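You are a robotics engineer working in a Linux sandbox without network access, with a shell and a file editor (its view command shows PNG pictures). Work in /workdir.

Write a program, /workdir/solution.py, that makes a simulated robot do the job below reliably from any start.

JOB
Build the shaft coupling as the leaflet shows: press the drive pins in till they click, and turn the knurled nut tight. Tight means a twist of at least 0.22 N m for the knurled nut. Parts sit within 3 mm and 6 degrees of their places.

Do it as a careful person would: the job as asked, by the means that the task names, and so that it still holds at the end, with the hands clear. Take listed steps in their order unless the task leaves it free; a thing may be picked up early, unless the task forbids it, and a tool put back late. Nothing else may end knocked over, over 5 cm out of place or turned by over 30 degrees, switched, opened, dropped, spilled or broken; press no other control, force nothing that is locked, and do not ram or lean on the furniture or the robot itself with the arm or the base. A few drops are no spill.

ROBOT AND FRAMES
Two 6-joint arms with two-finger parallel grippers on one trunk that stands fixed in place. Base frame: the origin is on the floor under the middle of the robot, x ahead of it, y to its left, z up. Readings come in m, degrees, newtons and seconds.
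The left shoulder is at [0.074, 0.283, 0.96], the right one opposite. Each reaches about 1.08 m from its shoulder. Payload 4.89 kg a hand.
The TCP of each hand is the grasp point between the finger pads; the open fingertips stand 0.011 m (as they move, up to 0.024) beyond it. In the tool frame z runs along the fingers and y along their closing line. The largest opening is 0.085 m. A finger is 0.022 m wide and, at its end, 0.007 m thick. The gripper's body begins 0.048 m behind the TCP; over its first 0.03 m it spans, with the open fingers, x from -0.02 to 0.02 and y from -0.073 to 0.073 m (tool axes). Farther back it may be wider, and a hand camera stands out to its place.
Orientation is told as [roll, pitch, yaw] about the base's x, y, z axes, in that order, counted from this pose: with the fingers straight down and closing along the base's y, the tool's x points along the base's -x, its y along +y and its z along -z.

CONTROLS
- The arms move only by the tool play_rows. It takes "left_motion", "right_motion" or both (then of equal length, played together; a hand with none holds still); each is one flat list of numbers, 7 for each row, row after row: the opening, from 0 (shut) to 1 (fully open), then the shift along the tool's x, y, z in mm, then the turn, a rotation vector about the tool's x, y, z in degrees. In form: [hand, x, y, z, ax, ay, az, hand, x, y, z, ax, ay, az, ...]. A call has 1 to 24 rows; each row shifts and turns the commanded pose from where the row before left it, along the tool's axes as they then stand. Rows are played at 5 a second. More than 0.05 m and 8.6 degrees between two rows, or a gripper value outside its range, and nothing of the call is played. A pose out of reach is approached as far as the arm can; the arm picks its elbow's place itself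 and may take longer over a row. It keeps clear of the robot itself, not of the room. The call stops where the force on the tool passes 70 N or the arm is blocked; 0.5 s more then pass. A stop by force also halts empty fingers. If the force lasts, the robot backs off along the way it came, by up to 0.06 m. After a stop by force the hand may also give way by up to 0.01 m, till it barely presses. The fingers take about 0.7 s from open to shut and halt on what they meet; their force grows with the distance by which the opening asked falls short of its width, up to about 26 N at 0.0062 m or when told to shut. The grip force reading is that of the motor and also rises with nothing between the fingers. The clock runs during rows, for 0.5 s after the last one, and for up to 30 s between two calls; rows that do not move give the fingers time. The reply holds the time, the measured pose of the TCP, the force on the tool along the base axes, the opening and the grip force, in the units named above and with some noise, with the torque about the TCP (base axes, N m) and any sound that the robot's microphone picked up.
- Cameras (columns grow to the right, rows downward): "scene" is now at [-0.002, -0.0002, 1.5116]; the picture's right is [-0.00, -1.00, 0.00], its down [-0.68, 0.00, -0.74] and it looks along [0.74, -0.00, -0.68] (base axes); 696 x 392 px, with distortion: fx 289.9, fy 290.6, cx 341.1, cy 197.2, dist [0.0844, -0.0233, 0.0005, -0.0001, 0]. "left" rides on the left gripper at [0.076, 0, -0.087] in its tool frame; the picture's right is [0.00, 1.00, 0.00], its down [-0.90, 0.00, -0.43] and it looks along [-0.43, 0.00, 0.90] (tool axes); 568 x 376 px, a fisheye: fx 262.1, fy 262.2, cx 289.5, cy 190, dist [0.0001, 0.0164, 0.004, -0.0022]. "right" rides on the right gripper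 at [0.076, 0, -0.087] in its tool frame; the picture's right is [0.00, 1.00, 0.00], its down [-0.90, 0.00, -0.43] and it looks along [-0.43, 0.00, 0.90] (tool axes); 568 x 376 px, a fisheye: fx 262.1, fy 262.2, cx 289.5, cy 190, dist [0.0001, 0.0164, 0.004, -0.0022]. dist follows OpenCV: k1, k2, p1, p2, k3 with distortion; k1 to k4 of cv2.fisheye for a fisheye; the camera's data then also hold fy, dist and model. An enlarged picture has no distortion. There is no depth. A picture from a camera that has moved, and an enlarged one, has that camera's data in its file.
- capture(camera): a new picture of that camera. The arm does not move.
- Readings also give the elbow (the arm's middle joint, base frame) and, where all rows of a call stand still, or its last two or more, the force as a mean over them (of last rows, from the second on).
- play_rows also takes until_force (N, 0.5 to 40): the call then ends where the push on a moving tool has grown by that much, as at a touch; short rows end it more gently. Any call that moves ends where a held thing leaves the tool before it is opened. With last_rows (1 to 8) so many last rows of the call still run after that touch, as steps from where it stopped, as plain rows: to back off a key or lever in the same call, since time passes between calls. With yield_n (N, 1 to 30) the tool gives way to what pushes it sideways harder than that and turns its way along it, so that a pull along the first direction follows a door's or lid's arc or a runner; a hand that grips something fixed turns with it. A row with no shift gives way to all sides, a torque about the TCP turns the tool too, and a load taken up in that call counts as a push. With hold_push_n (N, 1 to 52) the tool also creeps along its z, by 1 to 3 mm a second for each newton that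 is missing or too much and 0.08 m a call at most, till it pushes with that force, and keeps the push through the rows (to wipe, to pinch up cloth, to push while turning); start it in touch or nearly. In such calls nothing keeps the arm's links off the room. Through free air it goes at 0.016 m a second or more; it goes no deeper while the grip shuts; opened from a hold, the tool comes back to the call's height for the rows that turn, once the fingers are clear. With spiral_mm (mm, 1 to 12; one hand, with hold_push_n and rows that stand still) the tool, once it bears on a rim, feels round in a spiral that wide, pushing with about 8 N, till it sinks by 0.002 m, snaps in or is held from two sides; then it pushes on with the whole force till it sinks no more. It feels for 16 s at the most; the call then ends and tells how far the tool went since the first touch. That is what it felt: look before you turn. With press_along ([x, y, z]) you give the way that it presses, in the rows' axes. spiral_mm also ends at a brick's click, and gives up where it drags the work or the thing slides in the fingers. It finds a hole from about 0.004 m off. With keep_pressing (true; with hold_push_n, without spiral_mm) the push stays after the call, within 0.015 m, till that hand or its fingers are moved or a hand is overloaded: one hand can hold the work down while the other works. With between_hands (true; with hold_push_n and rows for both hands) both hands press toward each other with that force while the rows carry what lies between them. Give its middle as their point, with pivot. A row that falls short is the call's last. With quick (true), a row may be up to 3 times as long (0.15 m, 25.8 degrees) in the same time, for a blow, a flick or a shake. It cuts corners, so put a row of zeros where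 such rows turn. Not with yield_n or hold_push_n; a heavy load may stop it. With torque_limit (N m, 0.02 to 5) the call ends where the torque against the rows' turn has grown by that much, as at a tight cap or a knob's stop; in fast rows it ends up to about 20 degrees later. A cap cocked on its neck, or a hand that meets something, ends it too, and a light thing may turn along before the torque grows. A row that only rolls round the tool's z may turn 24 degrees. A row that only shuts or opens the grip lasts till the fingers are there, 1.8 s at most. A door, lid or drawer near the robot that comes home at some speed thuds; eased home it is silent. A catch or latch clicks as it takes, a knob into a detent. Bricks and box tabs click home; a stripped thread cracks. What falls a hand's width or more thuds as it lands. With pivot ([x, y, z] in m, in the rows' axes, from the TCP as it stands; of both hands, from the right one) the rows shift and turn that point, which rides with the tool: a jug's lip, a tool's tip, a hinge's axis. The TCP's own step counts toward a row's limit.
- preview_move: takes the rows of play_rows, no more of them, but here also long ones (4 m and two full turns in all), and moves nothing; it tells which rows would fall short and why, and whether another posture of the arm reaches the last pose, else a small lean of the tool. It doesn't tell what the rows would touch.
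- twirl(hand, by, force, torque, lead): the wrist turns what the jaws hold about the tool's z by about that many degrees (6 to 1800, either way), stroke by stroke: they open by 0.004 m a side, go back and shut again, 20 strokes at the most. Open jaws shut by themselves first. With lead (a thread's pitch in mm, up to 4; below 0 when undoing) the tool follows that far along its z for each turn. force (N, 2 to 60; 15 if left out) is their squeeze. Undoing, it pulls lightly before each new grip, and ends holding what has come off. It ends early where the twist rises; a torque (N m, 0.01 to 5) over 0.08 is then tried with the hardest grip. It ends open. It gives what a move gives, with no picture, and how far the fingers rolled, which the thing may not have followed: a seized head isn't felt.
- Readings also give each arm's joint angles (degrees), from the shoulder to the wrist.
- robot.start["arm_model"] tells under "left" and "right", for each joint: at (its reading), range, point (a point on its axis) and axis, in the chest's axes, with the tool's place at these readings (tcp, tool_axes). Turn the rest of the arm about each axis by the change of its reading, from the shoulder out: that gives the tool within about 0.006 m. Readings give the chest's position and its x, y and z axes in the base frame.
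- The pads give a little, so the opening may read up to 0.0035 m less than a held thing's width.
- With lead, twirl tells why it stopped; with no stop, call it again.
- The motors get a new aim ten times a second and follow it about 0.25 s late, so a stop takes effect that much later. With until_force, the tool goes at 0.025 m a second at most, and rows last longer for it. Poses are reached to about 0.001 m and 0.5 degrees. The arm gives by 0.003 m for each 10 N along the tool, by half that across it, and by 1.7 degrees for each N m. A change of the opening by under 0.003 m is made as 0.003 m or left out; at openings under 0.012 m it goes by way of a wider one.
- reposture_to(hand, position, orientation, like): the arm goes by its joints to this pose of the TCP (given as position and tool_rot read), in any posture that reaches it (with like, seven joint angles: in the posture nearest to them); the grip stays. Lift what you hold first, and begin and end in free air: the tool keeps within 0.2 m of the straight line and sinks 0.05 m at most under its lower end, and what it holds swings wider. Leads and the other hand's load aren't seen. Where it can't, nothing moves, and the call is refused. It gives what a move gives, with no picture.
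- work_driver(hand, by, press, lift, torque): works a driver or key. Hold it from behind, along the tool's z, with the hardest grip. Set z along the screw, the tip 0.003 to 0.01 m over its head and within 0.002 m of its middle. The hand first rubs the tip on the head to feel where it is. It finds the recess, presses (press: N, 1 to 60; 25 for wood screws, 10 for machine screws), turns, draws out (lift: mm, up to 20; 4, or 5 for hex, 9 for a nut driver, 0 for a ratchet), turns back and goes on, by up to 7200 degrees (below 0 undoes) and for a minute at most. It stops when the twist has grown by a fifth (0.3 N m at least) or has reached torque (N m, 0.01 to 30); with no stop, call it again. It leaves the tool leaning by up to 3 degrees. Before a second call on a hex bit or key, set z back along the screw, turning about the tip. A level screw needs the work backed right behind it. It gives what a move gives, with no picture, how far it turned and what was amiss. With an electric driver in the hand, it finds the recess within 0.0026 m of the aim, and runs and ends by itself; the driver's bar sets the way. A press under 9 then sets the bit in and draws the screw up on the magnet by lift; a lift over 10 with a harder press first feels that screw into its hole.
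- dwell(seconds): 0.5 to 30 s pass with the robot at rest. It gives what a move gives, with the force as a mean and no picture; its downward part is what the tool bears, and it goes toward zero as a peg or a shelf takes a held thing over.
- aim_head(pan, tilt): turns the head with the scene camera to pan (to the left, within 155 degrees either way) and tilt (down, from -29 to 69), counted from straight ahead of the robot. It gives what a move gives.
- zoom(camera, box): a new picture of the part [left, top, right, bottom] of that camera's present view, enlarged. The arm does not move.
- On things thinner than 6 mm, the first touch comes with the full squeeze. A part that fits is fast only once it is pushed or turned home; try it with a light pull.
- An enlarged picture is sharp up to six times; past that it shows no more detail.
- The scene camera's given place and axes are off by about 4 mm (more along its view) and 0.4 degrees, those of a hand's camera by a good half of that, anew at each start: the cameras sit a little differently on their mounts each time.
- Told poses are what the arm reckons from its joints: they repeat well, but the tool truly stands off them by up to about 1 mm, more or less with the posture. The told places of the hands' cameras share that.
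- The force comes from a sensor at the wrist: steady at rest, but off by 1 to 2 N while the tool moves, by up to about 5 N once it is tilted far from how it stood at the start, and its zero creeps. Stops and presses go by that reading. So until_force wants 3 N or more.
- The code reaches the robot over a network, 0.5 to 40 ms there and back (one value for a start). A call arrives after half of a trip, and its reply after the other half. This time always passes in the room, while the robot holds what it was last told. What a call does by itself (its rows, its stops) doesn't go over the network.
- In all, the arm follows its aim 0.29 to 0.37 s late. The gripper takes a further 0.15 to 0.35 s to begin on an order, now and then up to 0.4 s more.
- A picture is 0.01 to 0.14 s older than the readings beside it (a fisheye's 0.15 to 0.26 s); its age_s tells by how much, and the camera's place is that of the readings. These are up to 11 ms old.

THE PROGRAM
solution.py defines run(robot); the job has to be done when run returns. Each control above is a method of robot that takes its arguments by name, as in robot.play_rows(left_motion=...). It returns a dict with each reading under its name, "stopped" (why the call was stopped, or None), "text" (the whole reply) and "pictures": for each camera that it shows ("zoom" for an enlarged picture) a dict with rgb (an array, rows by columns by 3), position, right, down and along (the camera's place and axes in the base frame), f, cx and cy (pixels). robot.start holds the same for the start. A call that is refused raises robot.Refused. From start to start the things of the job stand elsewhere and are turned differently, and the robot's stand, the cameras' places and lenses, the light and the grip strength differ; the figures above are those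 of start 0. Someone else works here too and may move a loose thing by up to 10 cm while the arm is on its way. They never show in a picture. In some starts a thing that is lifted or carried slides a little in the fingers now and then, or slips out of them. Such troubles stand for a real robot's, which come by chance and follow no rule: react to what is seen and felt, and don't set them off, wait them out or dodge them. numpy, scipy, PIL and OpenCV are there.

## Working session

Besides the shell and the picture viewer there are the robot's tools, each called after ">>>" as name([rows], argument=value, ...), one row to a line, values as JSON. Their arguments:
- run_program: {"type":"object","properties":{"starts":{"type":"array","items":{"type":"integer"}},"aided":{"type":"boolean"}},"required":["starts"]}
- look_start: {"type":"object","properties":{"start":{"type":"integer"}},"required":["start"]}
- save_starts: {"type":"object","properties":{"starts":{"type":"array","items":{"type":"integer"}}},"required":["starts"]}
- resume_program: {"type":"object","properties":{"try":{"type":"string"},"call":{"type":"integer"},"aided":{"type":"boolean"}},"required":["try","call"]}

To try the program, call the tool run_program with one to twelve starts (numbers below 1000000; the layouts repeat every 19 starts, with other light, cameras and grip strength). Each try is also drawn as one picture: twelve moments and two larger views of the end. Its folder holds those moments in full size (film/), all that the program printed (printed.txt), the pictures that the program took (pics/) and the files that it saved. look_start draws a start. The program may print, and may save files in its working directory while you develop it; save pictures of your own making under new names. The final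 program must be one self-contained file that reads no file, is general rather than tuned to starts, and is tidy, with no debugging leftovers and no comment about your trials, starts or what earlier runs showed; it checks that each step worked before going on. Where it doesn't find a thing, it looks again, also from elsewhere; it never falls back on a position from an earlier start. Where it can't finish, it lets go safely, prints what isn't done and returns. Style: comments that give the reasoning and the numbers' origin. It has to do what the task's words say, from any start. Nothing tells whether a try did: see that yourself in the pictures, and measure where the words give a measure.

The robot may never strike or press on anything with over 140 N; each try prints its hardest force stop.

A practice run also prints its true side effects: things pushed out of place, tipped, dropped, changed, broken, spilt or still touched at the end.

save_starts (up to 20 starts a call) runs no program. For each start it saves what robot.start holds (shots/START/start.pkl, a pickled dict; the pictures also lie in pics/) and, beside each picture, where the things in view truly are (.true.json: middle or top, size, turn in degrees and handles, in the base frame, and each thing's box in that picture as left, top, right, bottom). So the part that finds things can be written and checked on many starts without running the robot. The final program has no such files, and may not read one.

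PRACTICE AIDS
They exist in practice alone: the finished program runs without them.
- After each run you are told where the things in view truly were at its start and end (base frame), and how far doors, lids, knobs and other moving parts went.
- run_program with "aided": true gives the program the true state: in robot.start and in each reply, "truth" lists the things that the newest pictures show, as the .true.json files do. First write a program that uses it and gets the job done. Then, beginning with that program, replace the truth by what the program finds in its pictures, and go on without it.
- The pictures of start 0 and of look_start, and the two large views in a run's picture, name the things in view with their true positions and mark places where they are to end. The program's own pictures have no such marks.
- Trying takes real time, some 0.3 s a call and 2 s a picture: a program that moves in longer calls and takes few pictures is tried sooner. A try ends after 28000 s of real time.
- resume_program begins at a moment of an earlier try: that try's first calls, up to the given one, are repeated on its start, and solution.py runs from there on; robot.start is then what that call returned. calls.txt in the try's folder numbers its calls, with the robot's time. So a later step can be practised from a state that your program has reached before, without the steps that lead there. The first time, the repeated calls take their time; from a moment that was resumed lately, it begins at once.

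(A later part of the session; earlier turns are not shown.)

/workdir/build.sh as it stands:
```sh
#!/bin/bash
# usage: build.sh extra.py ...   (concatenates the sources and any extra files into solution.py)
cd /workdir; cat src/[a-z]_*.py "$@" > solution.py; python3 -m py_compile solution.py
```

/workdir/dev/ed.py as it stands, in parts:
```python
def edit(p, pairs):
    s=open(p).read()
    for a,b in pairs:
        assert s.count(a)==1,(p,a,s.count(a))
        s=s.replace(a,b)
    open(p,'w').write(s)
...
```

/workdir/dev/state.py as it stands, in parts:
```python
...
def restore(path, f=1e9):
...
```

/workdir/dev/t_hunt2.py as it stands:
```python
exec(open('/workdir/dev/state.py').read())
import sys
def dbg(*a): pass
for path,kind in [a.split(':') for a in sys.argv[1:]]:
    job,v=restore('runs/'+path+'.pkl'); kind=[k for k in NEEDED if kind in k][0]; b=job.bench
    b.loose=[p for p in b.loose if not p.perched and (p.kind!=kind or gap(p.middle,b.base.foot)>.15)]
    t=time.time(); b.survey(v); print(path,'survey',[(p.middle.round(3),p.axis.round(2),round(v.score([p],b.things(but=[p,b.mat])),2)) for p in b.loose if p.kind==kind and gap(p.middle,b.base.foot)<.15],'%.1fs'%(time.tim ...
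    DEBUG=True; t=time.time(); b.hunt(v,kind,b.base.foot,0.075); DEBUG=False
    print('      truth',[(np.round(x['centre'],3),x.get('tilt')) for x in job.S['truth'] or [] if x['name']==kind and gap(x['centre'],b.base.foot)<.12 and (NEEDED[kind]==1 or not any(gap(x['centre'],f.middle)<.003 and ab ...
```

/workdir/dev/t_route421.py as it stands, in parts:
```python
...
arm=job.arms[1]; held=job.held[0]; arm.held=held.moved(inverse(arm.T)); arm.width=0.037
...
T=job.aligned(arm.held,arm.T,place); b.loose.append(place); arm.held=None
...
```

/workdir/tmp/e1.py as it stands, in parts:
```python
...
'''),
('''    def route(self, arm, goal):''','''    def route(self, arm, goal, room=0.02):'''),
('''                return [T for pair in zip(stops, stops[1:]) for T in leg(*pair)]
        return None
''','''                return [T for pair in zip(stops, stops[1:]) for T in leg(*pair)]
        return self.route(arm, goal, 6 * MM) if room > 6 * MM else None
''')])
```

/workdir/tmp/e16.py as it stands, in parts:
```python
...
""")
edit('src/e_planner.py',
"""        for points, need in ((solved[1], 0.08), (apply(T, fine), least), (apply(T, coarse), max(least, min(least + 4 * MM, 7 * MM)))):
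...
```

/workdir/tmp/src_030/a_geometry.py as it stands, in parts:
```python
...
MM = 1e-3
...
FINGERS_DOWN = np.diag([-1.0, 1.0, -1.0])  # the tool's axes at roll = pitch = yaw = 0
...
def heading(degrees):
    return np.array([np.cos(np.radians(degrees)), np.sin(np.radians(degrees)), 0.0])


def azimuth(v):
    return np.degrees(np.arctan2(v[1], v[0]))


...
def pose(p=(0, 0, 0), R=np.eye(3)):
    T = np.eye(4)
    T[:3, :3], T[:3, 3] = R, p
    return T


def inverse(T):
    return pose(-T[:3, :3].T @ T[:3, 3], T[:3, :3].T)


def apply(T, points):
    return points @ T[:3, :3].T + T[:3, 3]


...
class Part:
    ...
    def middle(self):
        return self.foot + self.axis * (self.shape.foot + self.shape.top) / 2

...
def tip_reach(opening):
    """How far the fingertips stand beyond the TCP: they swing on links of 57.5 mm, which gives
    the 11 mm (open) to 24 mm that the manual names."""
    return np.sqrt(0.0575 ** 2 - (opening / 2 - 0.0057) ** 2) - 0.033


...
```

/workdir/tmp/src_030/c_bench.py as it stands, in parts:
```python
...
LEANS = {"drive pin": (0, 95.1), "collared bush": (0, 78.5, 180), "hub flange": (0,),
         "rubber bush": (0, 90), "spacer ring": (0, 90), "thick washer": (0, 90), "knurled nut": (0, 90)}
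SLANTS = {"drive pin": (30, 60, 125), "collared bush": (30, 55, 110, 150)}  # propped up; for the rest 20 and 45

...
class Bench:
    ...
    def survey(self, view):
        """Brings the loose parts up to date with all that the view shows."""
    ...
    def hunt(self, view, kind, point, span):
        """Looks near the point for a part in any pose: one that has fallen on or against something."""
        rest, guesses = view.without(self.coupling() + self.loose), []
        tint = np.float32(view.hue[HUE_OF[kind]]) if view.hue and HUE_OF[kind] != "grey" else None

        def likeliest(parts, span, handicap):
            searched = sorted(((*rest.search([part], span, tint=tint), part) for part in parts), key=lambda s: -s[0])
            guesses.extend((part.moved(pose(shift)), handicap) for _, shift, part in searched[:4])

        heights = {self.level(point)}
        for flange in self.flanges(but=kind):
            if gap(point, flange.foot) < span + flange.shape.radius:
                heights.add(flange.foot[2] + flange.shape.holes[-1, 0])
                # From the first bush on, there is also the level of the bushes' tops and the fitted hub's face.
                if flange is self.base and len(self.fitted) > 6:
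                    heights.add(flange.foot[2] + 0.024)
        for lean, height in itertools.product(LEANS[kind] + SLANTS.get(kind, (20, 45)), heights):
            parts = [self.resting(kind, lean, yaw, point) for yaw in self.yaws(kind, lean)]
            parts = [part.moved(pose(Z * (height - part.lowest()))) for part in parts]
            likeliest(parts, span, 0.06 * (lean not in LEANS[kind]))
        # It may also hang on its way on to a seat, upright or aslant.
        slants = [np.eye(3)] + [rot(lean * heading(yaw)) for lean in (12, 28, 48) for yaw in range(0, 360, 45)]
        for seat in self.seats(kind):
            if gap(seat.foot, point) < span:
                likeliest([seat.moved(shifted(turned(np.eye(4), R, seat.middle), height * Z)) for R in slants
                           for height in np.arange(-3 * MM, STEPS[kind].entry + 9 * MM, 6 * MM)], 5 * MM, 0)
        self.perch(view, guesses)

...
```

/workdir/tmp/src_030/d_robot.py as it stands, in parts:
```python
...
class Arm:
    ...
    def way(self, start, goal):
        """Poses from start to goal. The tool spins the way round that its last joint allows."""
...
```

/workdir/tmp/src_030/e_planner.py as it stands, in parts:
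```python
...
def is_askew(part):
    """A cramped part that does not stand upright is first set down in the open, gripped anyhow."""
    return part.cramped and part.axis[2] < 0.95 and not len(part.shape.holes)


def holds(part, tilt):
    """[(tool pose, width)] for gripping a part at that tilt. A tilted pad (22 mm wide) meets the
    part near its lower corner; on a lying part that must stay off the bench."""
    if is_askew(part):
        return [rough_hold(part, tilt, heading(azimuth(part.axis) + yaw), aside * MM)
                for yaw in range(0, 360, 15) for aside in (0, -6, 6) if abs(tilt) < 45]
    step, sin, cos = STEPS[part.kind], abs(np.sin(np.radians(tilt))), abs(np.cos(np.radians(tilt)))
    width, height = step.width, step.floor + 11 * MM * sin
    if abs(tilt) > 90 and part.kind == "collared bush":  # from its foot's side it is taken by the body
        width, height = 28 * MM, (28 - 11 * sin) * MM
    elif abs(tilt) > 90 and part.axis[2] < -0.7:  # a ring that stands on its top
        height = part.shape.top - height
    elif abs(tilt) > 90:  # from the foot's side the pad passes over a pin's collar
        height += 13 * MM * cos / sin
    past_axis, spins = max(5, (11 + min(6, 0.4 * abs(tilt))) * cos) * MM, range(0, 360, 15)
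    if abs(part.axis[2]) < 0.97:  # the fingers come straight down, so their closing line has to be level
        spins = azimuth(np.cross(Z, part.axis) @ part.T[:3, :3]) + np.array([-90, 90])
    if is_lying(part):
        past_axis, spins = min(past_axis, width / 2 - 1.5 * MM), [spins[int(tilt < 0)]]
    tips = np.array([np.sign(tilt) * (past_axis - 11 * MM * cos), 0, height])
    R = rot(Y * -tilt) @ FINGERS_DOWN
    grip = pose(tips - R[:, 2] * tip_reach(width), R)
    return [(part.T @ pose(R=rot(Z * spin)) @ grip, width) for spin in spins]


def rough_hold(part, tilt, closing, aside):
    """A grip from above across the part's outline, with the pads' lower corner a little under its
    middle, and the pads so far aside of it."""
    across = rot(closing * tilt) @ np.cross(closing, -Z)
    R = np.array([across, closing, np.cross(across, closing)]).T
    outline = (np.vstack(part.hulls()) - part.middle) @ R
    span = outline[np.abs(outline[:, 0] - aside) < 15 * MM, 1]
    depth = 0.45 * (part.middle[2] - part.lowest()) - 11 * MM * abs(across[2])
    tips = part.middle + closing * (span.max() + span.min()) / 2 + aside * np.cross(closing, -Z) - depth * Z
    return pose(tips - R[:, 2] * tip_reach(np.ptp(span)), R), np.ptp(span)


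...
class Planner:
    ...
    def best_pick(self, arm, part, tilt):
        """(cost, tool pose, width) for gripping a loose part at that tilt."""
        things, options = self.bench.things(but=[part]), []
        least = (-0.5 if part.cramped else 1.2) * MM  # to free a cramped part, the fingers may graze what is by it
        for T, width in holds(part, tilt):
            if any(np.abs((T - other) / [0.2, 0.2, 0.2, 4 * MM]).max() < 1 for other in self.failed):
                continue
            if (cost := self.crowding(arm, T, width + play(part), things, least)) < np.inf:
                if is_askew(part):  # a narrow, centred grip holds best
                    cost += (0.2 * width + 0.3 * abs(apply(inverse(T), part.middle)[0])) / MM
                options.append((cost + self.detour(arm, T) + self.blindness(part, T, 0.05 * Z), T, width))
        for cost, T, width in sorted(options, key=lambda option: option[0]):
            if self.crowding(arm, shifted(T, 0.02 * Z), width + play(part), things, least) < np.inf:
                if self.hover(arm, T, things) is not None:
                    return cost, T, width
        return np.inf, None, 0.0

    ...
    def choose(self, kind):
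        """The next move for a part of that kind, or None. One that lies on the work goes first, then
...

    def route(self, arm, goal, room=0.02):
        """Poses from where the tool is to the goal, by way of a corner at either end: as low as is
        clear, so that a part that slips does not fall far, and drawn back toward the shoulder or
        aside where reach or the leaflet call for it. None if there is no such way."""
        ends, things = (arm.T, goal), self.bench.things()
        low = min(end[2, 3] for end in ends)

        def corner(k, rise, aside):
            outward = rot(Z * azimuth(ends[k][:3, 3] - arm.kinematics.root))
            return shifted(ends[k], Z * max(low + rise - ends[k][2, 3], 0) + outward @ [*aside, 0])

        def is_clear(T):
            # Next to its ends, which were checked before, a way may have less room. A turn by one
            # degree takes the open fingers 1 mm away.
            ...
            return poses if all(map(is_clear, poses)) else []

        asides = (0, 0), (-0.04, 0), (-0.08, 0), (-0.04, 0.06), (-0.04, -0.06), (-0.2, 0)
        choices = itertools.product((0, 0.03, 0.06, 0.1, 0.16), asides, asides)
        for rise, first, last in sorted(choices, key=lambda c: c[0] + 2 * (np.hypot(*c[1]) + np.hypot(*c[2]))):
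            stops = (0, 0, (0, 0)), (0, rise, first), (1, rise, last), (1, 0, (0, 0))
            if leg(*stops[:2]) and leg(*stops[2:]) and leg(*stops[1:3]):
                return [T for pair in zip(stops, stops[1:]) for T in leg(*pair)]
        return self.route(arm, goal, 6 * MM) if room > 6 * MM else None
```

```bash
cd /workdir && cat > dev/e20.py <<'EOF'
exec(open('/workdir/dev/ed.py').read())
edit('src/e_planner.py', [
('''    def route(self, arm, goal, room=0.02):
        """Poses from where the tool is to the goal, by way of a corner at either end: as low as is
        clear, so that a part that slips does not fall far, and drawn back toward the shoulder or
        aside where reach or the leaflet call for it. None if there is no such way."""
        ends, things = (arm.T, goal), self.bench.things()
''','''    def route(self, arm, goal):
        """Poses from where the tool is to the goal, or None. A tilted wrist may have no room to spin;
        then the tool goes by way of an upright pose over the bench, in front of its shoulder."""
        upright = pose([0.62, arm.kinematics.root[1], self.bench.height + 0.15], FINGERS_DOWN)
        for stops in ((arm.T, goal), (arm.T, upright, goal)):
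            stretches = [self.stretch(arm, ends) for ends in zip(stops, stops[1:])]
            if all(stretches):
                return sum(stretches, [])
        return None

    def stretch(self, arm, ends, room=0.02):
        """Poses from one end to the other, by way of a corner at either: as low as is clear, so that
        a part that slips does not fall far, and drawn back toward the shoulder or aside where reach
        or the leaflet call for it. None if there is no such way."""
        things = self.bench.things()
'''),
('''        return self.route(arm, goal, 6 * MM) if room > 6 * MM else None''','''        return self.stretch(arm, ends, 6 * MM) if room > 6 * MM else None'''),
])
EOF
python3 dev/e20.py && ./build.sh dev/debug.py >/dev/null; time python3 dev/t_route421.py | grep -v "^\[ 0"; python3 - <<'EOF'
exec(open('/workdir/dev/state.py').read())
job,v=restore('runs/030_start421/s0540_held.pkl'); print(job.bench.top.T[:3,3], job.bench.top.half, job.arms[1].kinematics.root)
EOF
```

```text
[[ 0.498 -0.841  0.212  0.804]
 [-0.773 -0.541 -0.332 -0.379]
 [ 0.394  0.002 -0.919  0.808]
 [ 0.     0.     0.     1.   ]] [ 0.80533717 -0.38022642  0.78868435] [-0.54210197  0.84030701 -0.00309489]
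up [ 0.80379608 -0.37862512  0.82896773] (array([-19.40777154, -12.38513111,   0.        ]), np.float64(122.7796513175297)) [  -1.05795445   42.4444165    86.2170285   141.8954658   109.01081433 -126.06312986]
right -50 10.958765203948007
goal [ 0.79406441 -0.36304885  0.82286325] (array([-33.61244157, -21.68418253,   0.        ]), np.float64(-57.17297917483719)) [  4.69198804  45.4064415   91.65959086 158.65366802 124.52981387  55.0830849 ]
route True
goal crowd [np.float64(0.0), np.float64(0.0), np.float64(0.0), np.float64(0.0)]
to park True
from park True
[ 0.9283374  -0.04918683  0.72514639] [0.64678711 0.34684445 0.015     ] [ 0.0602 -0.42    0.9602]
real	0m5.301s
user	0m5.430s
sys	0m0.036s
```

```bash
cd /workdir && ls runs/030_start423/*.pkl | tail -30 | tr '\n' ' '; grep -n "LOST\|find\|around\|scene" runs/030_start423/log.txt | tail -30 | cut -c1-220; python3 dev/t_hunt2.py 030_start423/s0437_find:spacer 030_start423/s0443_find:spacer 030_start423/s0448_find:spacer; cat src/b_vision.py
```

```text
runs/030_start423/s0351_over.pkl runs/030_start423/s0357_inspect.pkl runs/030_start423/s0362_sight.pkl runs/030_start423/s0371_held.pkl runs/030_start423/s0374_held.pkl runs/030_start423/s0377_held.pkl runs/030_start423/s0387_sight.pkl runs/030_start423/s0399_held.pkl runs/030_start423/s0400_over.pkl runs/030_start423/s0408_inspect.pkl runs/030_start423/s0412_sight.pkl runs/030_start423/s0424_around.pkl runs/030_start423/s0434_scene.pkl runs/030_start423/s0437_find.pkl runs/030_start423/s0441_find.pkl runs/030_start423/s0443_find.pkl runs/030_start423/s0445_find.pkl runs/030_start423/s0448_find.pkl runs/030_start423/s0450_find.pkl runs/030_start423/s0452_find.pkl runs/030_start423/s0454_find.pkl runs/030_start423/s0456_find.pkl runs/030_start423/s0458_find.pkl runs/030_start423/s0460_find.pkl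 runs/030_start423/s0462_find.pkl runs/030_start423/s0466_find.pkl runs/030_start423/s0468_find.pkl runs/030_start423/s0470_find.pkl runs/030_start423/s0472_find.pkl runs/030_start423/start.pkl 11:[39 77s] scene [6, 6, 1, 1, 1, 1, 1] [] strange []
47:[108 204s] LOST at [0.722 0.069 0.85 ]
48:[113 213s] around [3, 6, 1, 1, 1, 1, 1] [] strange []
107:[247 431s] LOST at [0.781 0.095 0.834]
108:[252 440s] around [0, 4, 1, 1, 1, 1, 1] [] strange []
120:[265 465s] LOST at [0.815 0.159 0.852]
121:[270 473s] around [0, 4, 1, 1, 1, 1, 1] [] strange []
182:[419 721s] LOST at [0.78  0.05  0.878]
183:[424 730s] around [0, 0, 0, 1, 1, 1, 1] [] strange []
185:[434 738s] scene [0, 0, 0, 1, 1, 1, 1] [] strange []
188:[437 755s] find [0, 0, 0, 1, 1, 1, 1] [] strange []
189:[441 784s] find [0, 0, 0, 1, 1, 1, 1] [] strange []
192:[443 801s] find [0, 0, 0, 1, 1, 1, 1] [] strange []
193:[445 824s] find [0, 0, 0, 1, 1, 1, 1] [] strange []
196:[448 843s] find [0, 0, 0, 1, 1, 1, 1] [] strange []
197:[450 866s] find [0, 0, 0, 1, 1, 1, 1] [] strange []
198:[452 879s] find [0, 0, 0, 1, 1, 1, 1] [] strange []
199:[454 882s] find [0, 0, 0, 1, 1, 1, 1] [] strange []
200:[456 886s] find [0, 0, 0, 1, 1, 1, 1] [] strange []
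201:[458 890s] find [0, 0, 0, 1, 1, 1, 1] [] strange [array([ 1.09, -0.21,  0.75])]
202:[460 894s] find [0, 0, 0, 1, 1, 1, 1] [] strange [array([ 1.09, -0.21,  0.75])]
203:[462 898s] find [0, 0, 0, 1, 1, 1, 1] [] strange [array([ 1.09, -0.21,  0.75]), array([0.75, 0.14, 0.75]), array([0.8 , 0.14, 0.75]), array([0.83, 0.14, 0.75])]
204:[466 912s] find [0, 0, 0, 1, 1, 1, 1] [] strange [array([ 1.09, -0.21,  0.75])]
205:[468 915s] find [0, 0, 0, 1, 1, 1, 1] [] strange [array([ 1.09, -0.21,  0.75])]
206:[470 919s] find [0, 0, 0, 1, 1, 1, 1] [] strange [array([ 1.09, -0.21,  0.75])]
207:[472 922s] find [0, 0, 0, 1, 1, 1, 1] [] strange [array([ 1.09, -0.21,  0.75])]
030_start423/s0437_find survey [] 0.4s
      truth [(array([0.786, 0.028, 0.78 ]), 115)] 12.6s
030_start423/s0443_find survey [] 0.5s
      truth [(array([0.786, 0.028, 0.78 ]), 115)] 12.5s
030_start423/s0448_find survey [] 0.0s
      truth [(array([0.786, 0.028, 0.78 ]), 115)] 12.8s


# ---------------------------------------------------------------- pictures


def sample(image, pixels):
    """Bilinear look-up of an image at pixels (..., 2)."""
    flat = np.ascontiguousarray(pixels.reshape(-1, pixels.shape[-2], 2), np.float32)
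    return cv2.remap(image, flat, None, cv2.INTER_LINEAR).reshape(pixels.shape[:-1] + image.shape[2:])


def stitch(overview, tiles, f):
    """Lays enlarged pictures of a camera at rest into its overview, at focal length f. Each was
    exposed by itself, so each is brought to the overview's brightness."""
    centre = np.array([overview["cx"], overview["cy"]]) * f / overview["f"]
    size = tuple(int(n * f / overview["f"]) for n in overview["rgb"].shape[1::-1])

    def spread(picture):
        scale = f / picture["f"]
        M = np.c_[scale * np.eye(2), centre - scale * np.array([picture["cx"], picture["cy"]])]
        return cv2.warpAffine(np.float32(picture["rgb"]), M, size, borderValue=(np.nan,) * 3)

    rgb = whole = np.nan_to_num(spread(overview))
    for tile in map(spread, tiles):
        gain = np.nanmedian(((whole + 1) / (tile + 1))[::5, ::5], axis=(0, 1))
        rgb = np.where(np.isnan(tile), rgb, tile * gain)
    return dict(overview, rgb=rgb, f=f, cx=centre[0], cy=centre[1])


def shrunk(picture, f):
    """The picture at focal length f, if it is larger than that."""
    scale = min(f / picture["f"], 1.0)
    rgb = cv2.resize(np.float32(picture["rgb"]), None, fx=scale, fy=scale, interpolation=cv2.INTER_AREA)
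    cx, cy = ((picture[key] + 0.5) * scale - 0.5 for key in ("cx", "cy"))
    return dict(picture, rgb=rgb, f=picture["f"] * scale, cx=cx, cy=cy)


def gradient_tensor(image):
    """(xx, xy, yy) of the gradient over all channels, and the level of the grain: most of a picture
    is plain, so its median gradient is grain."""
    gx, gy = cv2.Sobel(image, -1, 1, 0) / 8, cv2.Sobel(image, -1, 0, 1) / 8
    xx, xy, yy = (gx * gx).sum(2), (gx * gy).sum(2), (gy * gy).sum(2)
    return np.dstack([xx, xy, yy]), 4 * float(np.median(xx + yy)) + 1.5


def morph(mask, operation, pixels):
    size = 2 * int(round(pixels / 2)) + 1
    return cv2.morphologyEx(mask.astype(np.uint8), operation, np.ones((size, size), np.uint8)) > 0


def largest_patch(mask):
    """The pixels (column, row) of the largest connected patch of a mask."""
    count, labels, stats, _ = cv2.connectedComponentsWithStats(mask.astype(np.uint8))
    if count < 2:
        return np.zeros((0, 2), int)
    return np.argwhere(labels == 1 + stats[1:, cv2.CC_STAT_AREA].argmax())[:, ::-1]


def hull(points):
    return cv2.convexHull(np.ascontiguousarray(points[:, :2], np.float32))[:, 0]


class View:
    """An enlarged (hence undistorted) picture, with its camera and its edge maps."""

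    def __init__(self, picture, mount=np.eye(4), hiders=()):
        self.rgb = np.asarray(picture["rgb"], np.float32)
        self.f, self.centre = picture["f"], np.array([picture["cx"], picture["cy"]])
        axes = np.array([picture["right"], picture["down"], picture["along"]]).T
        self.told = pose(picture["position"], Rotation.from_matrix(axes).as_matrix())
        self.set_mount(mount)
        self.hiders = list(hiders)
        self.hue = None  # masks by name, once a survey has judged the colours
        smooth = cv2.GaussianBlur(self.rgb, (0, 0), 1.0)
        self.tensor, self.grain = gradient_tensor(smooth)
        # For finding things, a wider blur is taken off, which drops the soft shadows, and hue is
        # stressed: polished steel differs from the bench in hue more surely than in brightness.
        steps = (smooth - 0.6 * cv2.GaussianBlur(self.rgb, (0, 0), 4.0)) @ np.float32(3.5 * np.eye(3) - 2.5 / 3)
        tensor, grain = gradient_tensor(steps)
        xx, xy, yy = np.moveaxis(tensor, -1, 0)
        # Edges well above the grain count alike: (cos, sin) of twice their normal's angle.
        self.lines = np.dstack([xx - yy, 2 * xy]) / (xx + yy + grain + 10)[..., None]
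        self.soft_lines = cv2.GaussianBlur(self.lines, (0, 0), 1.0)

    def set_mount(self, mount):
        """mount: the camera's true pose within its told one."""
        self.T = self.told @ mount
        self.eye = self.T[:3, 3]

    def project(self, points):
        local = (points - self.eye) @ self.T[:3, :3]
        return local[..., :2] / np.maximum(local[..., 2:], 1e-3) * self.f + self.centre

    def on_plane(self, pixels, height):
        way = (np.asarray(pixels, float) - self.centre) / self.f @ self.T[:3, :2].T + self.T[:3, 2]
        return self.eye + way * (height - self.eye[2]) / np.minimum(way[..., 2:], -1e-3)

    def pixel_size(self, point):
        return float((point - self.eye) @ self.T[:3, 2]) / self.f

    def shows(self, points, hiders=(), border=4):
        pixels = self.project(points)
        seen = ((pixels > border) & (pixels < np.array(self.rgb.shape[1::-1]) - 1 - border)).all(1)
        for thing in [*self.hiders, *hiders]:
            seen[seen] = ~thing.hides(points[seen], self.eye)
        return seen

    def cover(self, things, grow=0.0):
        """The mask of what the things, grown by so much, cover in the picture."""
        mask = np.zeros(self.rgb.shape[:2], np.uint8)
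        for thing in things:
            for points in thing.hulls(grow):
                # What reaches behind the camera is cut off 1 cm before it.
                depth = (points - self.eye) @ self.T[:3, 2] - 0.01
                front = depth > 0
                share = depth[front, None] / (depth[front, None] - depth[~front])
                cuts = points[front, None] + (points[~front] - points[front, None]) * share[..., None]
                if front.any():
                    pixels = self.project(np.vstack([points[front], cuts.reshape(-1, 3)]))
                    cv2.fillConvexPoly(mask, np.int32(hull(pixels).round()), 1)
        return mask > 0

    def outline(self, parts, hiders=(), stride=1):
        """The visible edge points of the parts, the edges' normals in the picture, and weights:
        a contour always shows, a crease only where its faces are lit differently."""
        edges = []
        for part in parts:
            points, tangents, contour = part.shape.edges(apply(inverse(part.T), self.eye))
            edges.append((apply(part.T, points), tangents @ part.T[:3, :3].T, np.where(contour, 1, 0.2)))
        points, tangents, weights = (np.concatenate(e)[::stride] for e in zip(*edges))
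        seen = self.shows(points, [*hiders, *parts])
        points, tangents = points[seen], tangents[seen]
        along = unit(self.project(points + 0.01 * MM * tangents) - self.project(points))
        return points, np.c_[-along[:, 1], along[:, 0]], weights[seen]

    def without(self, parts):
        """The view with the edges of these parts wiped off its maps."""
        points, normals, _ = self.outline(parts)
        view, keep = copy.copy(self), np.ones(self.rgb.shape[:2], np.uint8)
        for point, (x, y) in zip(points, normals):
            ends = self.project(point) + np.array([[-y, x], [y, -x]]) * 2 * MM / self.pixel_size(point)
            cv2.line(keep, *(tuple(int(round(v)) for v in end) for end in ends), 0, 3)
        view.lines, view.soft_lines = self.lines * keep[..., None], self.soft_lines * keep[..., None]
        return view

    @staticmethod
    def agreement(pixels, normals, weights, lines):
        """Mean agreement, -1 to 1, of the picture's edges with the expected ones."""
        doubled = np.c_[normals[:, 0] ** 2 - normals[:, 1] ** 2, 2 * normals[:, 0] * normals[:, 1]]
        return (sample(lines, pixels) * np.float32(doubled * weights[:, None])).sum((-2, -1)) / weights.sum()

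    def score(self, parts, hiders=()):
        points, normals, weights = self.outline(parts, hiders)
        return float(self.agreement(self.project(points), normals, weights, self.lines)) if len(points) > 20 else 0.0

    def search(self, parts, span, hiders=(), ways=(X, Y), tint=None):
        """(score, shift): the shift along two ways, within span, that best lays the parts' edges on
        the picture's, and, given a map of their hue (0 to 1), the parts on that hue."""
        points, normals, weights = self.outline(parts, hiders, 1 + sum(len(p.shape.points) for p in parts) // 400)
        if len(points) < 15:
            return -1.0, np.zeros(3)
        pixels, grids = self.project(points), []
        rates = [(self.project(points + way * MM) - pixels) / MM for way in ways]
        for rate in rates:
            n = int(span * np.linalg.norm(rate, axis=1).mean() / 2) + 1  # steps of two pixels
            grids.append(np.linspace(-span, span, 2 * min(n, 45) + 1))
        shifts = np.stack(np.meshgrid(*grids), -1).reshape(-1, 2)
        moved = np.float32(pixels) + np.tensordot(np.float32(shifts), np.float32(rates), 1)
        scores = self.agreement(moved, normals, weights, self.soft_lines)
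        if tint is not None:
            scores += 0.5 * sample(tint, 0.7 * moved + 0.3 * moved.mean(1, keepdims=True)).mean(1)
        return float(scores.max()), shifts[scores.argmax()] @ np.array(ways)

    def match(self, points, normals, reach):
        """For each edge point the nearest strong edge along its normal: (found, pixels)."""
        steps = np.arange(-reach, reach + 0.1, 0.5)
        pixels = self.project(points)
        xx, xy, yy = np.moveaxis(sample(self.tensor, pixels[:, None] + normals[:, None] * steps[:, None]), -1, 0)
        nx, ny = normals[:, :1], normals[:, 1:]
        power = xx * nx * nx + 2 * xy * nx * ny + yy * ny * ny
        strength = np.sqrt(np.maximum(power, 0))
        a, b, c = strength[:, :-2], strength[:, 1:-1], strength[:, 2:]
        peak = (b > a) & (b >= c) & (power > np.maximum(self.grain, 0.7 * (xx + yy)))[:, 1:-1]
        k = np.argmax(peak * np.sqrt(b) * np.exp(-(steps[1:-1] / reach) ** 2), 1)
        a, b, c, found = (v[np.arange(len(k)), k] for v in (a, b, c, peak))
        offset = steps[k + 1] + 0.25 * (a - c) / np.minimum(a - 2 * b + c, -1e-6)
        return found, pixels + normals * offset[:, None]

    def refine(self, parts, slack, hiders=(), frame=np.eye(3), about=None):
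        """The rigid motion that fits the parts' edges to the picture. slack: how far the parts may
        be off along (mm) and about (degrees) the frame's axes; 0 locks that freedom."""
        slack, total = np.asarray(slack, float), np.eye(4)
        free = np.flatnonzero(slack)
        about = parts[0].middle if about is None else about

        def motion(x):
            full = np.zeros(6)
            full[free] = x
            return shifted(turned(np.eye(4), rot(frame @ full[3:]), about), frame @ full[:3] * MM)

        x = np.zeros(len(free))
        for reach in (4, 3, 2, 2):
            points, normals, _ = self.outline([part.moved(total) for part in parts], hiders)
            if len(points) < 20:
                break
            found, pixels = self.match(points, normals, reach)
            rest, pixels, normals = apply(inverse(total), points[found]), pixels[found], normals[found]
            x = robust_fit(lambda v: ((self.project(apply(motion(v), rest)) - pixels) * normals).sum(1),
                           x, slack[free], reach / 4)
            total = motion(x)
        return total


def robust_fit(errors, x, slack, spread):
    """Gauss-Newton with Cauchy weights on errors(x), in pixels; slack holds x near 0. Neighbouring
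    edge points err together, so they are weighed as if good to 2 pixels each."""
    for _ in range(6):
        e = errors(x)
        J = np.transpose([(errors(x + 0.01 * d) - e) / 0.01 for d in np.eye(len(x))])
        weight = 0.25 / (1 + (e / spread) ** 2)
        x = x - np.linalg.solve(J.T @ (J * weight[:, None]) + np.diag(slack ** -2.0),
                                J.T @ (weight * e) + x / slack ** 2)
    return x
```

```bash
cd /workdir && sed -i 's/SLANTS.get(kind, (20, 45))/SLANTS.get(kind, (20, 45, 68))/; s/# propped up; for the rest 20 and 45/# propped up/' src/c_bench.py && ./build.sh dev/debug.py >/dev/null && python3 dev/t_hunt2.py 030_start423/s0437_find:spacer 030_start423/s0443_find:spacer 030_start423/s0448_find:spacer 030_start423/s0424_around:spacer; grep -n "SLANTS" src/*.py
```

```text
030_start423/s0437_find survey [] 0.5s
   hunt spacer ring 0.58 [0.787 0.03  0.781] [ 0.1  -0.9   0.42]
      truth [(array([0.786, 0.028, 0.78 ]), 115)] 17.3s
030_start423/s0443_find survey [] 0.5s
   hunt spacer ring 0.71 [0.787 0.028 0.779] [ 0.1  -0.9   0.43]
      truth [(array([0.786, 0.028, 0.78 ]), 115)] 17.1s
030_start423/s0448_find survey [] 0.0s
      truth [(array([0.786, 0.028, 0.78 ]), 115)] 17.2s
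030_start423/s0424_around survey [] 0.5s
   hunt spacer ring 0.57 [0.787 0.028 0.781] [ 0.09 -0.91  0.41]
      truth [(array([0.786, 0.028, 0.78 ]), 115)] 20.6s
src/c_bench.py:24:SLANTS = {"drive pin": (30, 60, 125), "collared bush": (30, 55, 110, 150)}  # propped up
src/c_bench.py:319:        for lean, height in itertools.product(LEANS[kind] + SLANTS.get(kind, (20, 45, 68)), heights):
```

```bash
cd /workdir && cat > dev/e21.py <<'EOF'
exec(open('/workdir/dev/ed.py').read())
edit('src/c_bench.py', [
('''SLANTS = {"drive pin": (30, 60, 125), "collared bush": (30, 55, 110, 150)}  # propped up
''','''# The angles tried for a part that is propped up; a fit converges from about 15 degrees off.
SLANTS = dict.fromkeys(LEANS, (20, 45, 68)) | {"drive pin": (30, 60, 125), "collared bush": (30, 55, 110, 150)}
'''),
('SLANTS.get(kind, (20, 45, 68))','SLANTS[kind]'),
])
EOF
python3 dev/e21.py && ./build.sh dev/debug.py >/dev/null && cat > dev/t_423.py <<'EOF'
exec(open('/workdir/dev/state.py').read())
def dbg(*a): pass
job,v=restore('runs/030_start423/s0443_find.pkl'); b=job.bench
b.survey(v); b.hunt(v,'spacer ring',b.base.foot,0.075)
t=time.time(); p=job.planner.choose('spacer ring'); print(p and (p.arm.hand,p.tilt,p.cost,p.width), time.time()-t)
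EOF
python3 dev/t_423.py; cat dev/x_drop2.py; cat resume.sh; python3 --version
```

```text
None 2.329038381576538

_put = Job.put
def put(self, arm, places):
    if 'rng' not in _dev: _dev['rng'] = np.random.default_rng(int(abs(self.robot.start['pictures']['scene']['position'][2]) * 1e7) + 1); _dev['drops'] = {}
    rng, kind = _dev['rng'], arm.held.kind
    if places[0] in self.bench.free_seats and _dev['drops'].get(kind, 0) < (2 if NEEDED[kind] > 1 else 1) and rng.random() < (0.15 if NEEDED[kind] > 1 else 0.55):
        _, place, T, short = self.planner.best_place(arm, arm.held, arm.width, places)
        poses = place and self.planner.route(arm, shifted(T, self.planner.approach(place) * Z))
        if poses and len(poses) > 2:
            _dev['drops'][kind] = _dev['drops'].get(kind, 0) + 1
            k = rng.integers(1, len(poses))
            self.carry(arm, lambda: arm.move(*poses[:k], rest=0))
            dbg('INJECT', kind, (arm.held.moved(arm.T).middle - self.bench.base.foot).round(3))
            arm.asked = arm.width + 0.008
            arm.move(*poses[k:k + 2], rest=3)
            raise Lost
    return _put(self, arm, places)
Job.put = put

_advance = Job.advance
def advance(self, kind):
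    if kind == 'knurled nut' and 'flip' not in _dev:
        _dev['flip'] = _dev['rng'].random() < 0.15
        for p in self.bench.loose:
            if _dev['flip'] and p.kind == kind:
                dbg('INJECT FLIP'); p.T = self.bench.resting(kind, 180, 0, p.middle).T; _dev['drops'][kind] = 1
    return _advance(self, kind)
Job.advance = advance
#!/bin/bash
# usage: resume.sh FOLDER CALL  (CALL = number of an sNNNN dump with empty hands)
cd /workdir; ./build.sh dev/debug.py dev/resume.py; echo "RESUME = ('$1', $2)" >> solution.py
Python 3.13.15
```

```bash
cd /workdir && cp -r src tmp/src_031 && cat > dev/e22.py <<'EOF'
exec(open('/workdir/dev/ed.py').read())
edit('src/e_planner.py', [
('''        return [rough_hold(part, tilt, heading(azimuth(part.axis) + yaw), aside * MM)
                for yaw in range(0, 360, 15) for aside in (0, -6, 6) if abs(tilt) < 45]
''','''        return [rough_hold(part, tilt, heading(azimuth(part.axis) + yaw), aside * MM, share)
                for yaw in range(0, 360, 15) for aside in (0, -6, 6) for share in (0.45, -0.45) if abs(tilt) < 45]
'''),
('''def rough_hold(part, tilt, closing, aside):
    """A grip from above across the part's outline, with the pads' lower corner a little under its
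    middle, and the pads so far aside of it."""
''','''def rough_hold(part, tilt, closing, aside, share):
    """A grip from above across the part's outline, with the pads so far aside of its middle, and their
    lower corner under that by a share of half its height. Down to -0.45, friction holds a round part."""
'''),
('''    depth = 0.45 * (part.middle[2]''','''    depth = share * (part.middle[2]'''),
('''                if is_askew(part):  # a narrow, centred grip holds best
                    cost += (0.2 * width + 0.3 * abs(apply(inverse(T), part.middle)[0])) / MM
''','''                if is_askew(part):  # a narrow, centred and deep grip holds best
                    aside, _, beyond = apply(inverse(T), part.middle)
                    cost += (0.2 * width + 0.3 * abs(aside) + 2 * max(beyond - tip_reach(width), 0)) / MM
'''),
])
EOF
python3 dev/e22.py && ./build.sh dev/debug.py >/dev/null && python3 dev/t_423.py; cat dev/resume.py; grep -n "def tip_reach" -A6 src/a_geometry.py
```

```text
('right', 0, np.float64(29.771160520272744), np.float64(0.039046179461706285)) 14.888931035995483


def run(robot):
    import glob
    folder, call = RESUME
    S = pickle.load(open(glob.glob('/workdir/runs/%s/s%04d_*.pkl' % (folder, call))[0], 'rb'))
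    first = pickle.load(open('/workdir/runs/%s/start.pkl' % folder, 'rb'))
    now = dict(robot.start); robot.start = first
    pickle.dump(first, open('start.pkl', 'wb'))
    job = Job(robot); job.reading.update(now); _dev['calls'] = call
    b = job.bench = Bench.__new__(Bench)
    b.height = S['height']; b.base = Part('base', S['base']); b.strange = []; b.not_there = []; b.mat_colour = S.get('mat_colour', np.array([.15, .13, -.8]))
    b.fitted = [Part(*p) for p in S['fitted']]; b.loose = [Part(*p) for p in S['loose']]; b.free_seats = [Part(*p) for p in S['seats']]
    b.free_seats = [s for s in b.free_seats if not any(p.kind == s.kind and gap(p.foot, s.foot) < .01 for p in b.fitted)]
    for k, (T, h) in S['boxes'].items(): setattr(b, k, Box(T, h))
    for a, m, p in zip(job.arms, S['mounts'], S['parked']): a.mount = m; a.parked = p; a.asked = FULL_OPENING
    job.scene_shift = S['shift']; job.planner = Planner(b, job.arms)
    job.set_up = lambda *a: None
    job.run()
316:def tip_reach(opening):
317-    """How far the fingertips stand beyond the TCP: they swing on links of 57.5 mm, which gives
318-    the 11 mm (open) to 24 mm that the manual names."""
319-    return np.sqrt(0.0575 ** 2 - (opening / 2 - 0.0057) ** 2) - 0.033
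320-
321-
322-def hand_boxes(opening):
```

```bash
cd /workdir && ./resume.sh 030_start423 424 && tail -2 solution.py && cp solution.py tmp/sol_resume423.py
```

```text
    job.run()
RESUME = ('030_start423', 424)
```

>>> resume_program(try="030_start423", call=424, aided=true)

```text
start 423: the program ran to its end; ended at 1241 s after 153 calls; force stops 0; side effects: none; picture: runs/031_start423/film.png
truly, at the start (base frame, m): rubber bush middle [0.621, 0.007, 0.751], turned -76.0 degrees; rubber bush middle [0.62, 0.057, 0.751], turned -73.0 degrees; rubber bush middle [0.911, -0.046, 0.751], turned -106.0 degrees; rubber bush middle [0.815, 0.183, 0.751], turned 101.0 degrees; rubber bush middle [0.736, 0.322, 0.751], turned 130.0 degrees; rubber bush middle [0.932, 0.166, 0.751], turned -67.0 degrees; spacer ring middle [0.819, -0.368, 0.745], turned -157.0 degrees; hub flange middle [0.792, -0.188, 0.758], turned -108.0 degrees; collared bush middle [0.65, -0.252, 0.759], turned -53.0 degrees; thick washer middle [0.669, -0.331, 0.744], turned 92.0 degrees; drive pin middle [0.601, 0.184, 0.76], turned 88.0 degrees; drive pin middle [0.935, 0.1, 0.76], turned 46.0 degrees; drive pin middle [0.64, 0.232, 0.76], turned -91.0 degrees; drive pin middle [0.645, 0.429, 0.76], turned -165.0 degrees; drive pin middle [0.669, 0.022, 0.76], turned -82.0 degrees; drive pin middle [0.643, 0.379, 0.76], turned 162.0 degrees
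truly, at the end (base frame, m): rubber bush middle [0.779, 0.006, 0.777], turned -78.0 degrees; rubber bush middle [0.78, 0.094, 0.777], turned -118.0 degrees; rubber bush middle [0.742, 0.028, 0.777], turned -109.0 degrees; rubber bush middle [0.818, 0.072, 0.777], turned -67.0 degrees; rubber bush middle [0.818, 0.028, 0.777], turned 117.0 degrees; rubber bush middle [0.742, 0.072, 0.777], turned -133.0 degrees; spacer ring middle [0.78, 0.05, 0.767], turned 115.0 degrees; hub flange middle [0.78, 0.05, 0.79], turned -90.0 degrees; collared bush middle [0.78, 0.05, 0.797], turned -41.0 degrees; thick washer middle [0.78, 0.049, 0.82], turned 123.0 degrees; drive pin middle [0.741, 0.028, 0.77], turned 88.0 degrees; drive pin middle [0.742, 0.072, 0.77], turned 46.0 degrees; drive pin middle [0.779, 0.006, 0.77], turned -175.0 degrees; drive pin middle [0.818, 0.028, 0.77], turned 165.0 degrees; drive pin middle [0.78, 0.094, 0.77], turned -82.0 degrees; drive pin middle [0.818, 0.072, 0.77], turned 178.0 degrees
The fingers have not got hold of the spacer ring; trying anew.
The fingers have not got hold of the spacer ring; trying anew.
```

```bash
cd /workdir && cut -c1-200 runs/031_start423/log.txt | head -70
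```

```text
[434 737s] stock 0.78 0.78 [-0.0007 -0.0006  0.    ] [ 0.   0.  -0.1]
[434 737s] scene [0, 0, 0, 1, 1, 1, 1] [] strange []
[437 752s] coupling 0.89 [0.09 0.03 0.24] [ 0.    0.   -0.03]
[437 752s] inspect 0.17 [-0.5  0.1 43.3]
[437 752s] find [0, 0, 1, 1, 1, 1, 1] [('spacer ring', array([0.787, 0.029, 0.782]), array([ 0.1 , -0.9 ,  0.42]))] strange []
[437 752s] == spacer ring left tilt 0 cost 14.1 [0.787 0.029 0.782] SPOT [0.705 0.234 0.759]
[439 786s] coupling 0.91 [-0.34  0.2  -0.16] [ 0.    0.   -0.06]
[439 786s] sight known 0.93 [0.787 0.029 0.781] [ 0.1  -0.9   0.42]
[439 786s] seen [-0.   0.1 -1.1] ('err', array([0.8, 1.3, 0.6]))
[442 794s] gripped 0.0 14.0 [1.7 0.1 9.7] [-1.1  2.2 16.9]
[442 794s] BAD GRIP
[444 798s] == spacer ring left tilt 0 cost 27.8 [0.787 0.029 0.781] SPOT [0.705 0.234 0.759]
[447 814s] coupling 0.82 [ 0.   -0.    0.41] [0.   0.   0.14]
[447 814s] sight known 0.95 [0.791 0.029 0.78 ] [ 0.07 -0.85  0.53]
[447 814s] seen [ 4.7 -0.3 -0.3] ('err', array([0.5, 1. , 0.2]))
[450 823s] gripped 0.0 14.0 [4.8 0.4 9.3] [11.4 -0.5 14.4]
[450 823s] BAD GRIP
[452 826s] == spacer ring left tilt 10 cost 32.0 [0.791 0.029 0.78 ] SPOT [0.705 0.234 0.759]
[455 841s] coupling 0.81 [-0.45 -0.22 -0.51] [ 0.    0.   -0.07]
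[455 841s] sight any 0.92 [0.791 0.025 0.78 ] [-0.34 -0.71  0.62]
[455 841s] seen [-0.2 -4.1 -0.5] ('err', array([ 0.3,  0.9, -0.2]))
[460 865s] gripped 0.01 24.2 [ 1.1 -0.1 -0.1] [ 0.3 -0.5  4.3]
[463 871s] held not seen 0.25
[469 882s] == spacer ring right tilt -40 cost 10.6 [0.7   0.235 0.759] 
[473 896s] sight known 0.90 [0.696 0.232 0.745] [0. 0. 1.]
[473 896s] seen [ -3.6  -3.1 -13.8] ('err', array([1.4, 0.9, 0.1]))
[477 907s] gripped 0.038 23.6 [-0.2 -0.1  0.4] [ 0.3 -0.9  0.8]
[480 912s] held 0.90 [0.3 0.7 0.2] [-0.   0.1 -0. ]
[481 912s] coupling 0.78 [ 0.07  0.12 -0.21] [0.   0.   0.13]
[485 920s] lowered False left 19.6 short 0.02 miss [ 0.1 -0.4] [1.5 2.9 0.7] 
[489 925s] coupling 0.78 [-0.01 -0.18 -0.32] [0.   0.   0.02]
[489 925s] inspect 0.79 [0.1 0.  2.9]
[499 932s] stock 0.81 0.81 [ 0.     -0.0004  0.    ] [ 0.   0.  -0.3]
[499 932s] scene [0, 0, 0, 1, 1, 1, 1] [] strange []
[502 948s] coupling 0.87 [0.37 0.09 0.62] [ 0.    0.   -0.16]
[502 948s] inspect 0.90 [ 0.4  0.2 -1.2]
[502 948s] find [0, 0, 0, 1, 1, 1, 1] [] strange []
[502 948s] == hub flange right tilt 0 cost 1.9 [ 0.793 -0.189  0.758] 
[507 963s] sight known 0.79 [ 0.793 -0.189  0.758] [0. 0. 1.]
[507 963s] seen [-0.7  0.   0.2] ('err', array([ 0.8, -0.7,  0.1]))
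[511 971s] gripped 0.048 24.7 [-0.2 -0.1  0.1] [-0.6  0.2 -1. ]
[514 977s] held 0.69 [-0.1 -0.4  0.5] [-0.4 -0.4 -0.2]
[515 977s] coupling 0.77 [-0.44 -0.68 -0.77] [0.   0.   0.16]
[518 986s] lowered True left 12.1 short 0.004 miss [0.5 0. ] [ 0.2  0.4 -4.4] 
[523 991s] coupling 0.78 [-0.1  -0.18  0.13] [ 0.    0.   -0.05]
[523 991s] inspect 0.82 [ 0.3 -0.9  0.7]
[523 991s] == collared bush right tilt 0 cost 1.9 [ 0.651 -0.252  0.759] 
[525 996s] sight known 0.91 [ 0.65  -0.252  0.759] [0. 0. 1.]
[525 996s] seen [-0.7  0.  -0.2] ('err', array([ 0.4, -0.4, -0.3]))
[529 1003s] gripped 0.0396 23.8 [ 0.1  0.2 -0.3] [-0.3  0.4 -1. ]
[532 1009s] held 0.80 [-0.3 -0.4 -0.1] [ 0.3 -0.4 -0. ]
[533 1009s] coupling 0.79 [0.07 0.   0.3 ] [ 0.  0. -0.]
[536 1016s] lowered True left 27.5 short 0.004 miss [-0.1  0.1] [ 0.2  0.3 -2. ] 
[540 1020s] coupling 0.76 [-0.12 -0.07 -0.12] [0.   0.   0.03]
[540 1020s] inspect 0.87 [ 0.1 -0.  -0.1]
[540 1020s] == thick washer right tilt 0 cost 1.3 [ 0.67  -0.331  0.744] 
[542 1025s] sight known 0.82 [ 0.669 -0.331  0.744] [0. 0. 1.]
[542 1025s] seen [-0.1  0.4 -0.2] ('err', array([0.4, 0.3, 0.1]))
[546 1033s] gripped 0.036 23.4 [ 0.4 -0.3  0.8] [ 0.3  0.3 -0.7]
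[549 1039s] held 0.79 [-0.4 -0.4  1.2] [ 0. -1.  0.]
[550 1039s] coupling 0.73 [-0.04 -0.03  0.14] [0.   0.   0.17]
[552 1044s] lowered False left -0.4 short 0.0 miss [0.3 0.2] [-0.3 -0.1 -1.6] 
[556 1048s] coupling 0.76 [ 0.06  0.25 -0.04] [ 0.    0.   -0.12]
[556 1048s] inspect 0.83 [ 0.2 -0.4 -0.7]
[556 1048s] == knurled nut right tilt 0 cost 0.7 [ 0.652 -0.137  0.748] 
[558 1052s] sight known 0.66 [ 0.651 -0.137  0.748] [0. 0. 1.]
[558 1052s] seen [-0.7 -0.3  0.4] 
[563 1061s] gripped 0.034 23.7 [-0.9 -0.2  0.2] [ 0.6  0.1 -0.7]
[566 1066s] held 0.66 [ 1.4 -0.3 -0.3] [ 0.  -0.3 -0. ]
[567 1066s] coupling 0.71 [ 0.05  0.03 -0.7 ] [ 0.    0.   -0.04]
```

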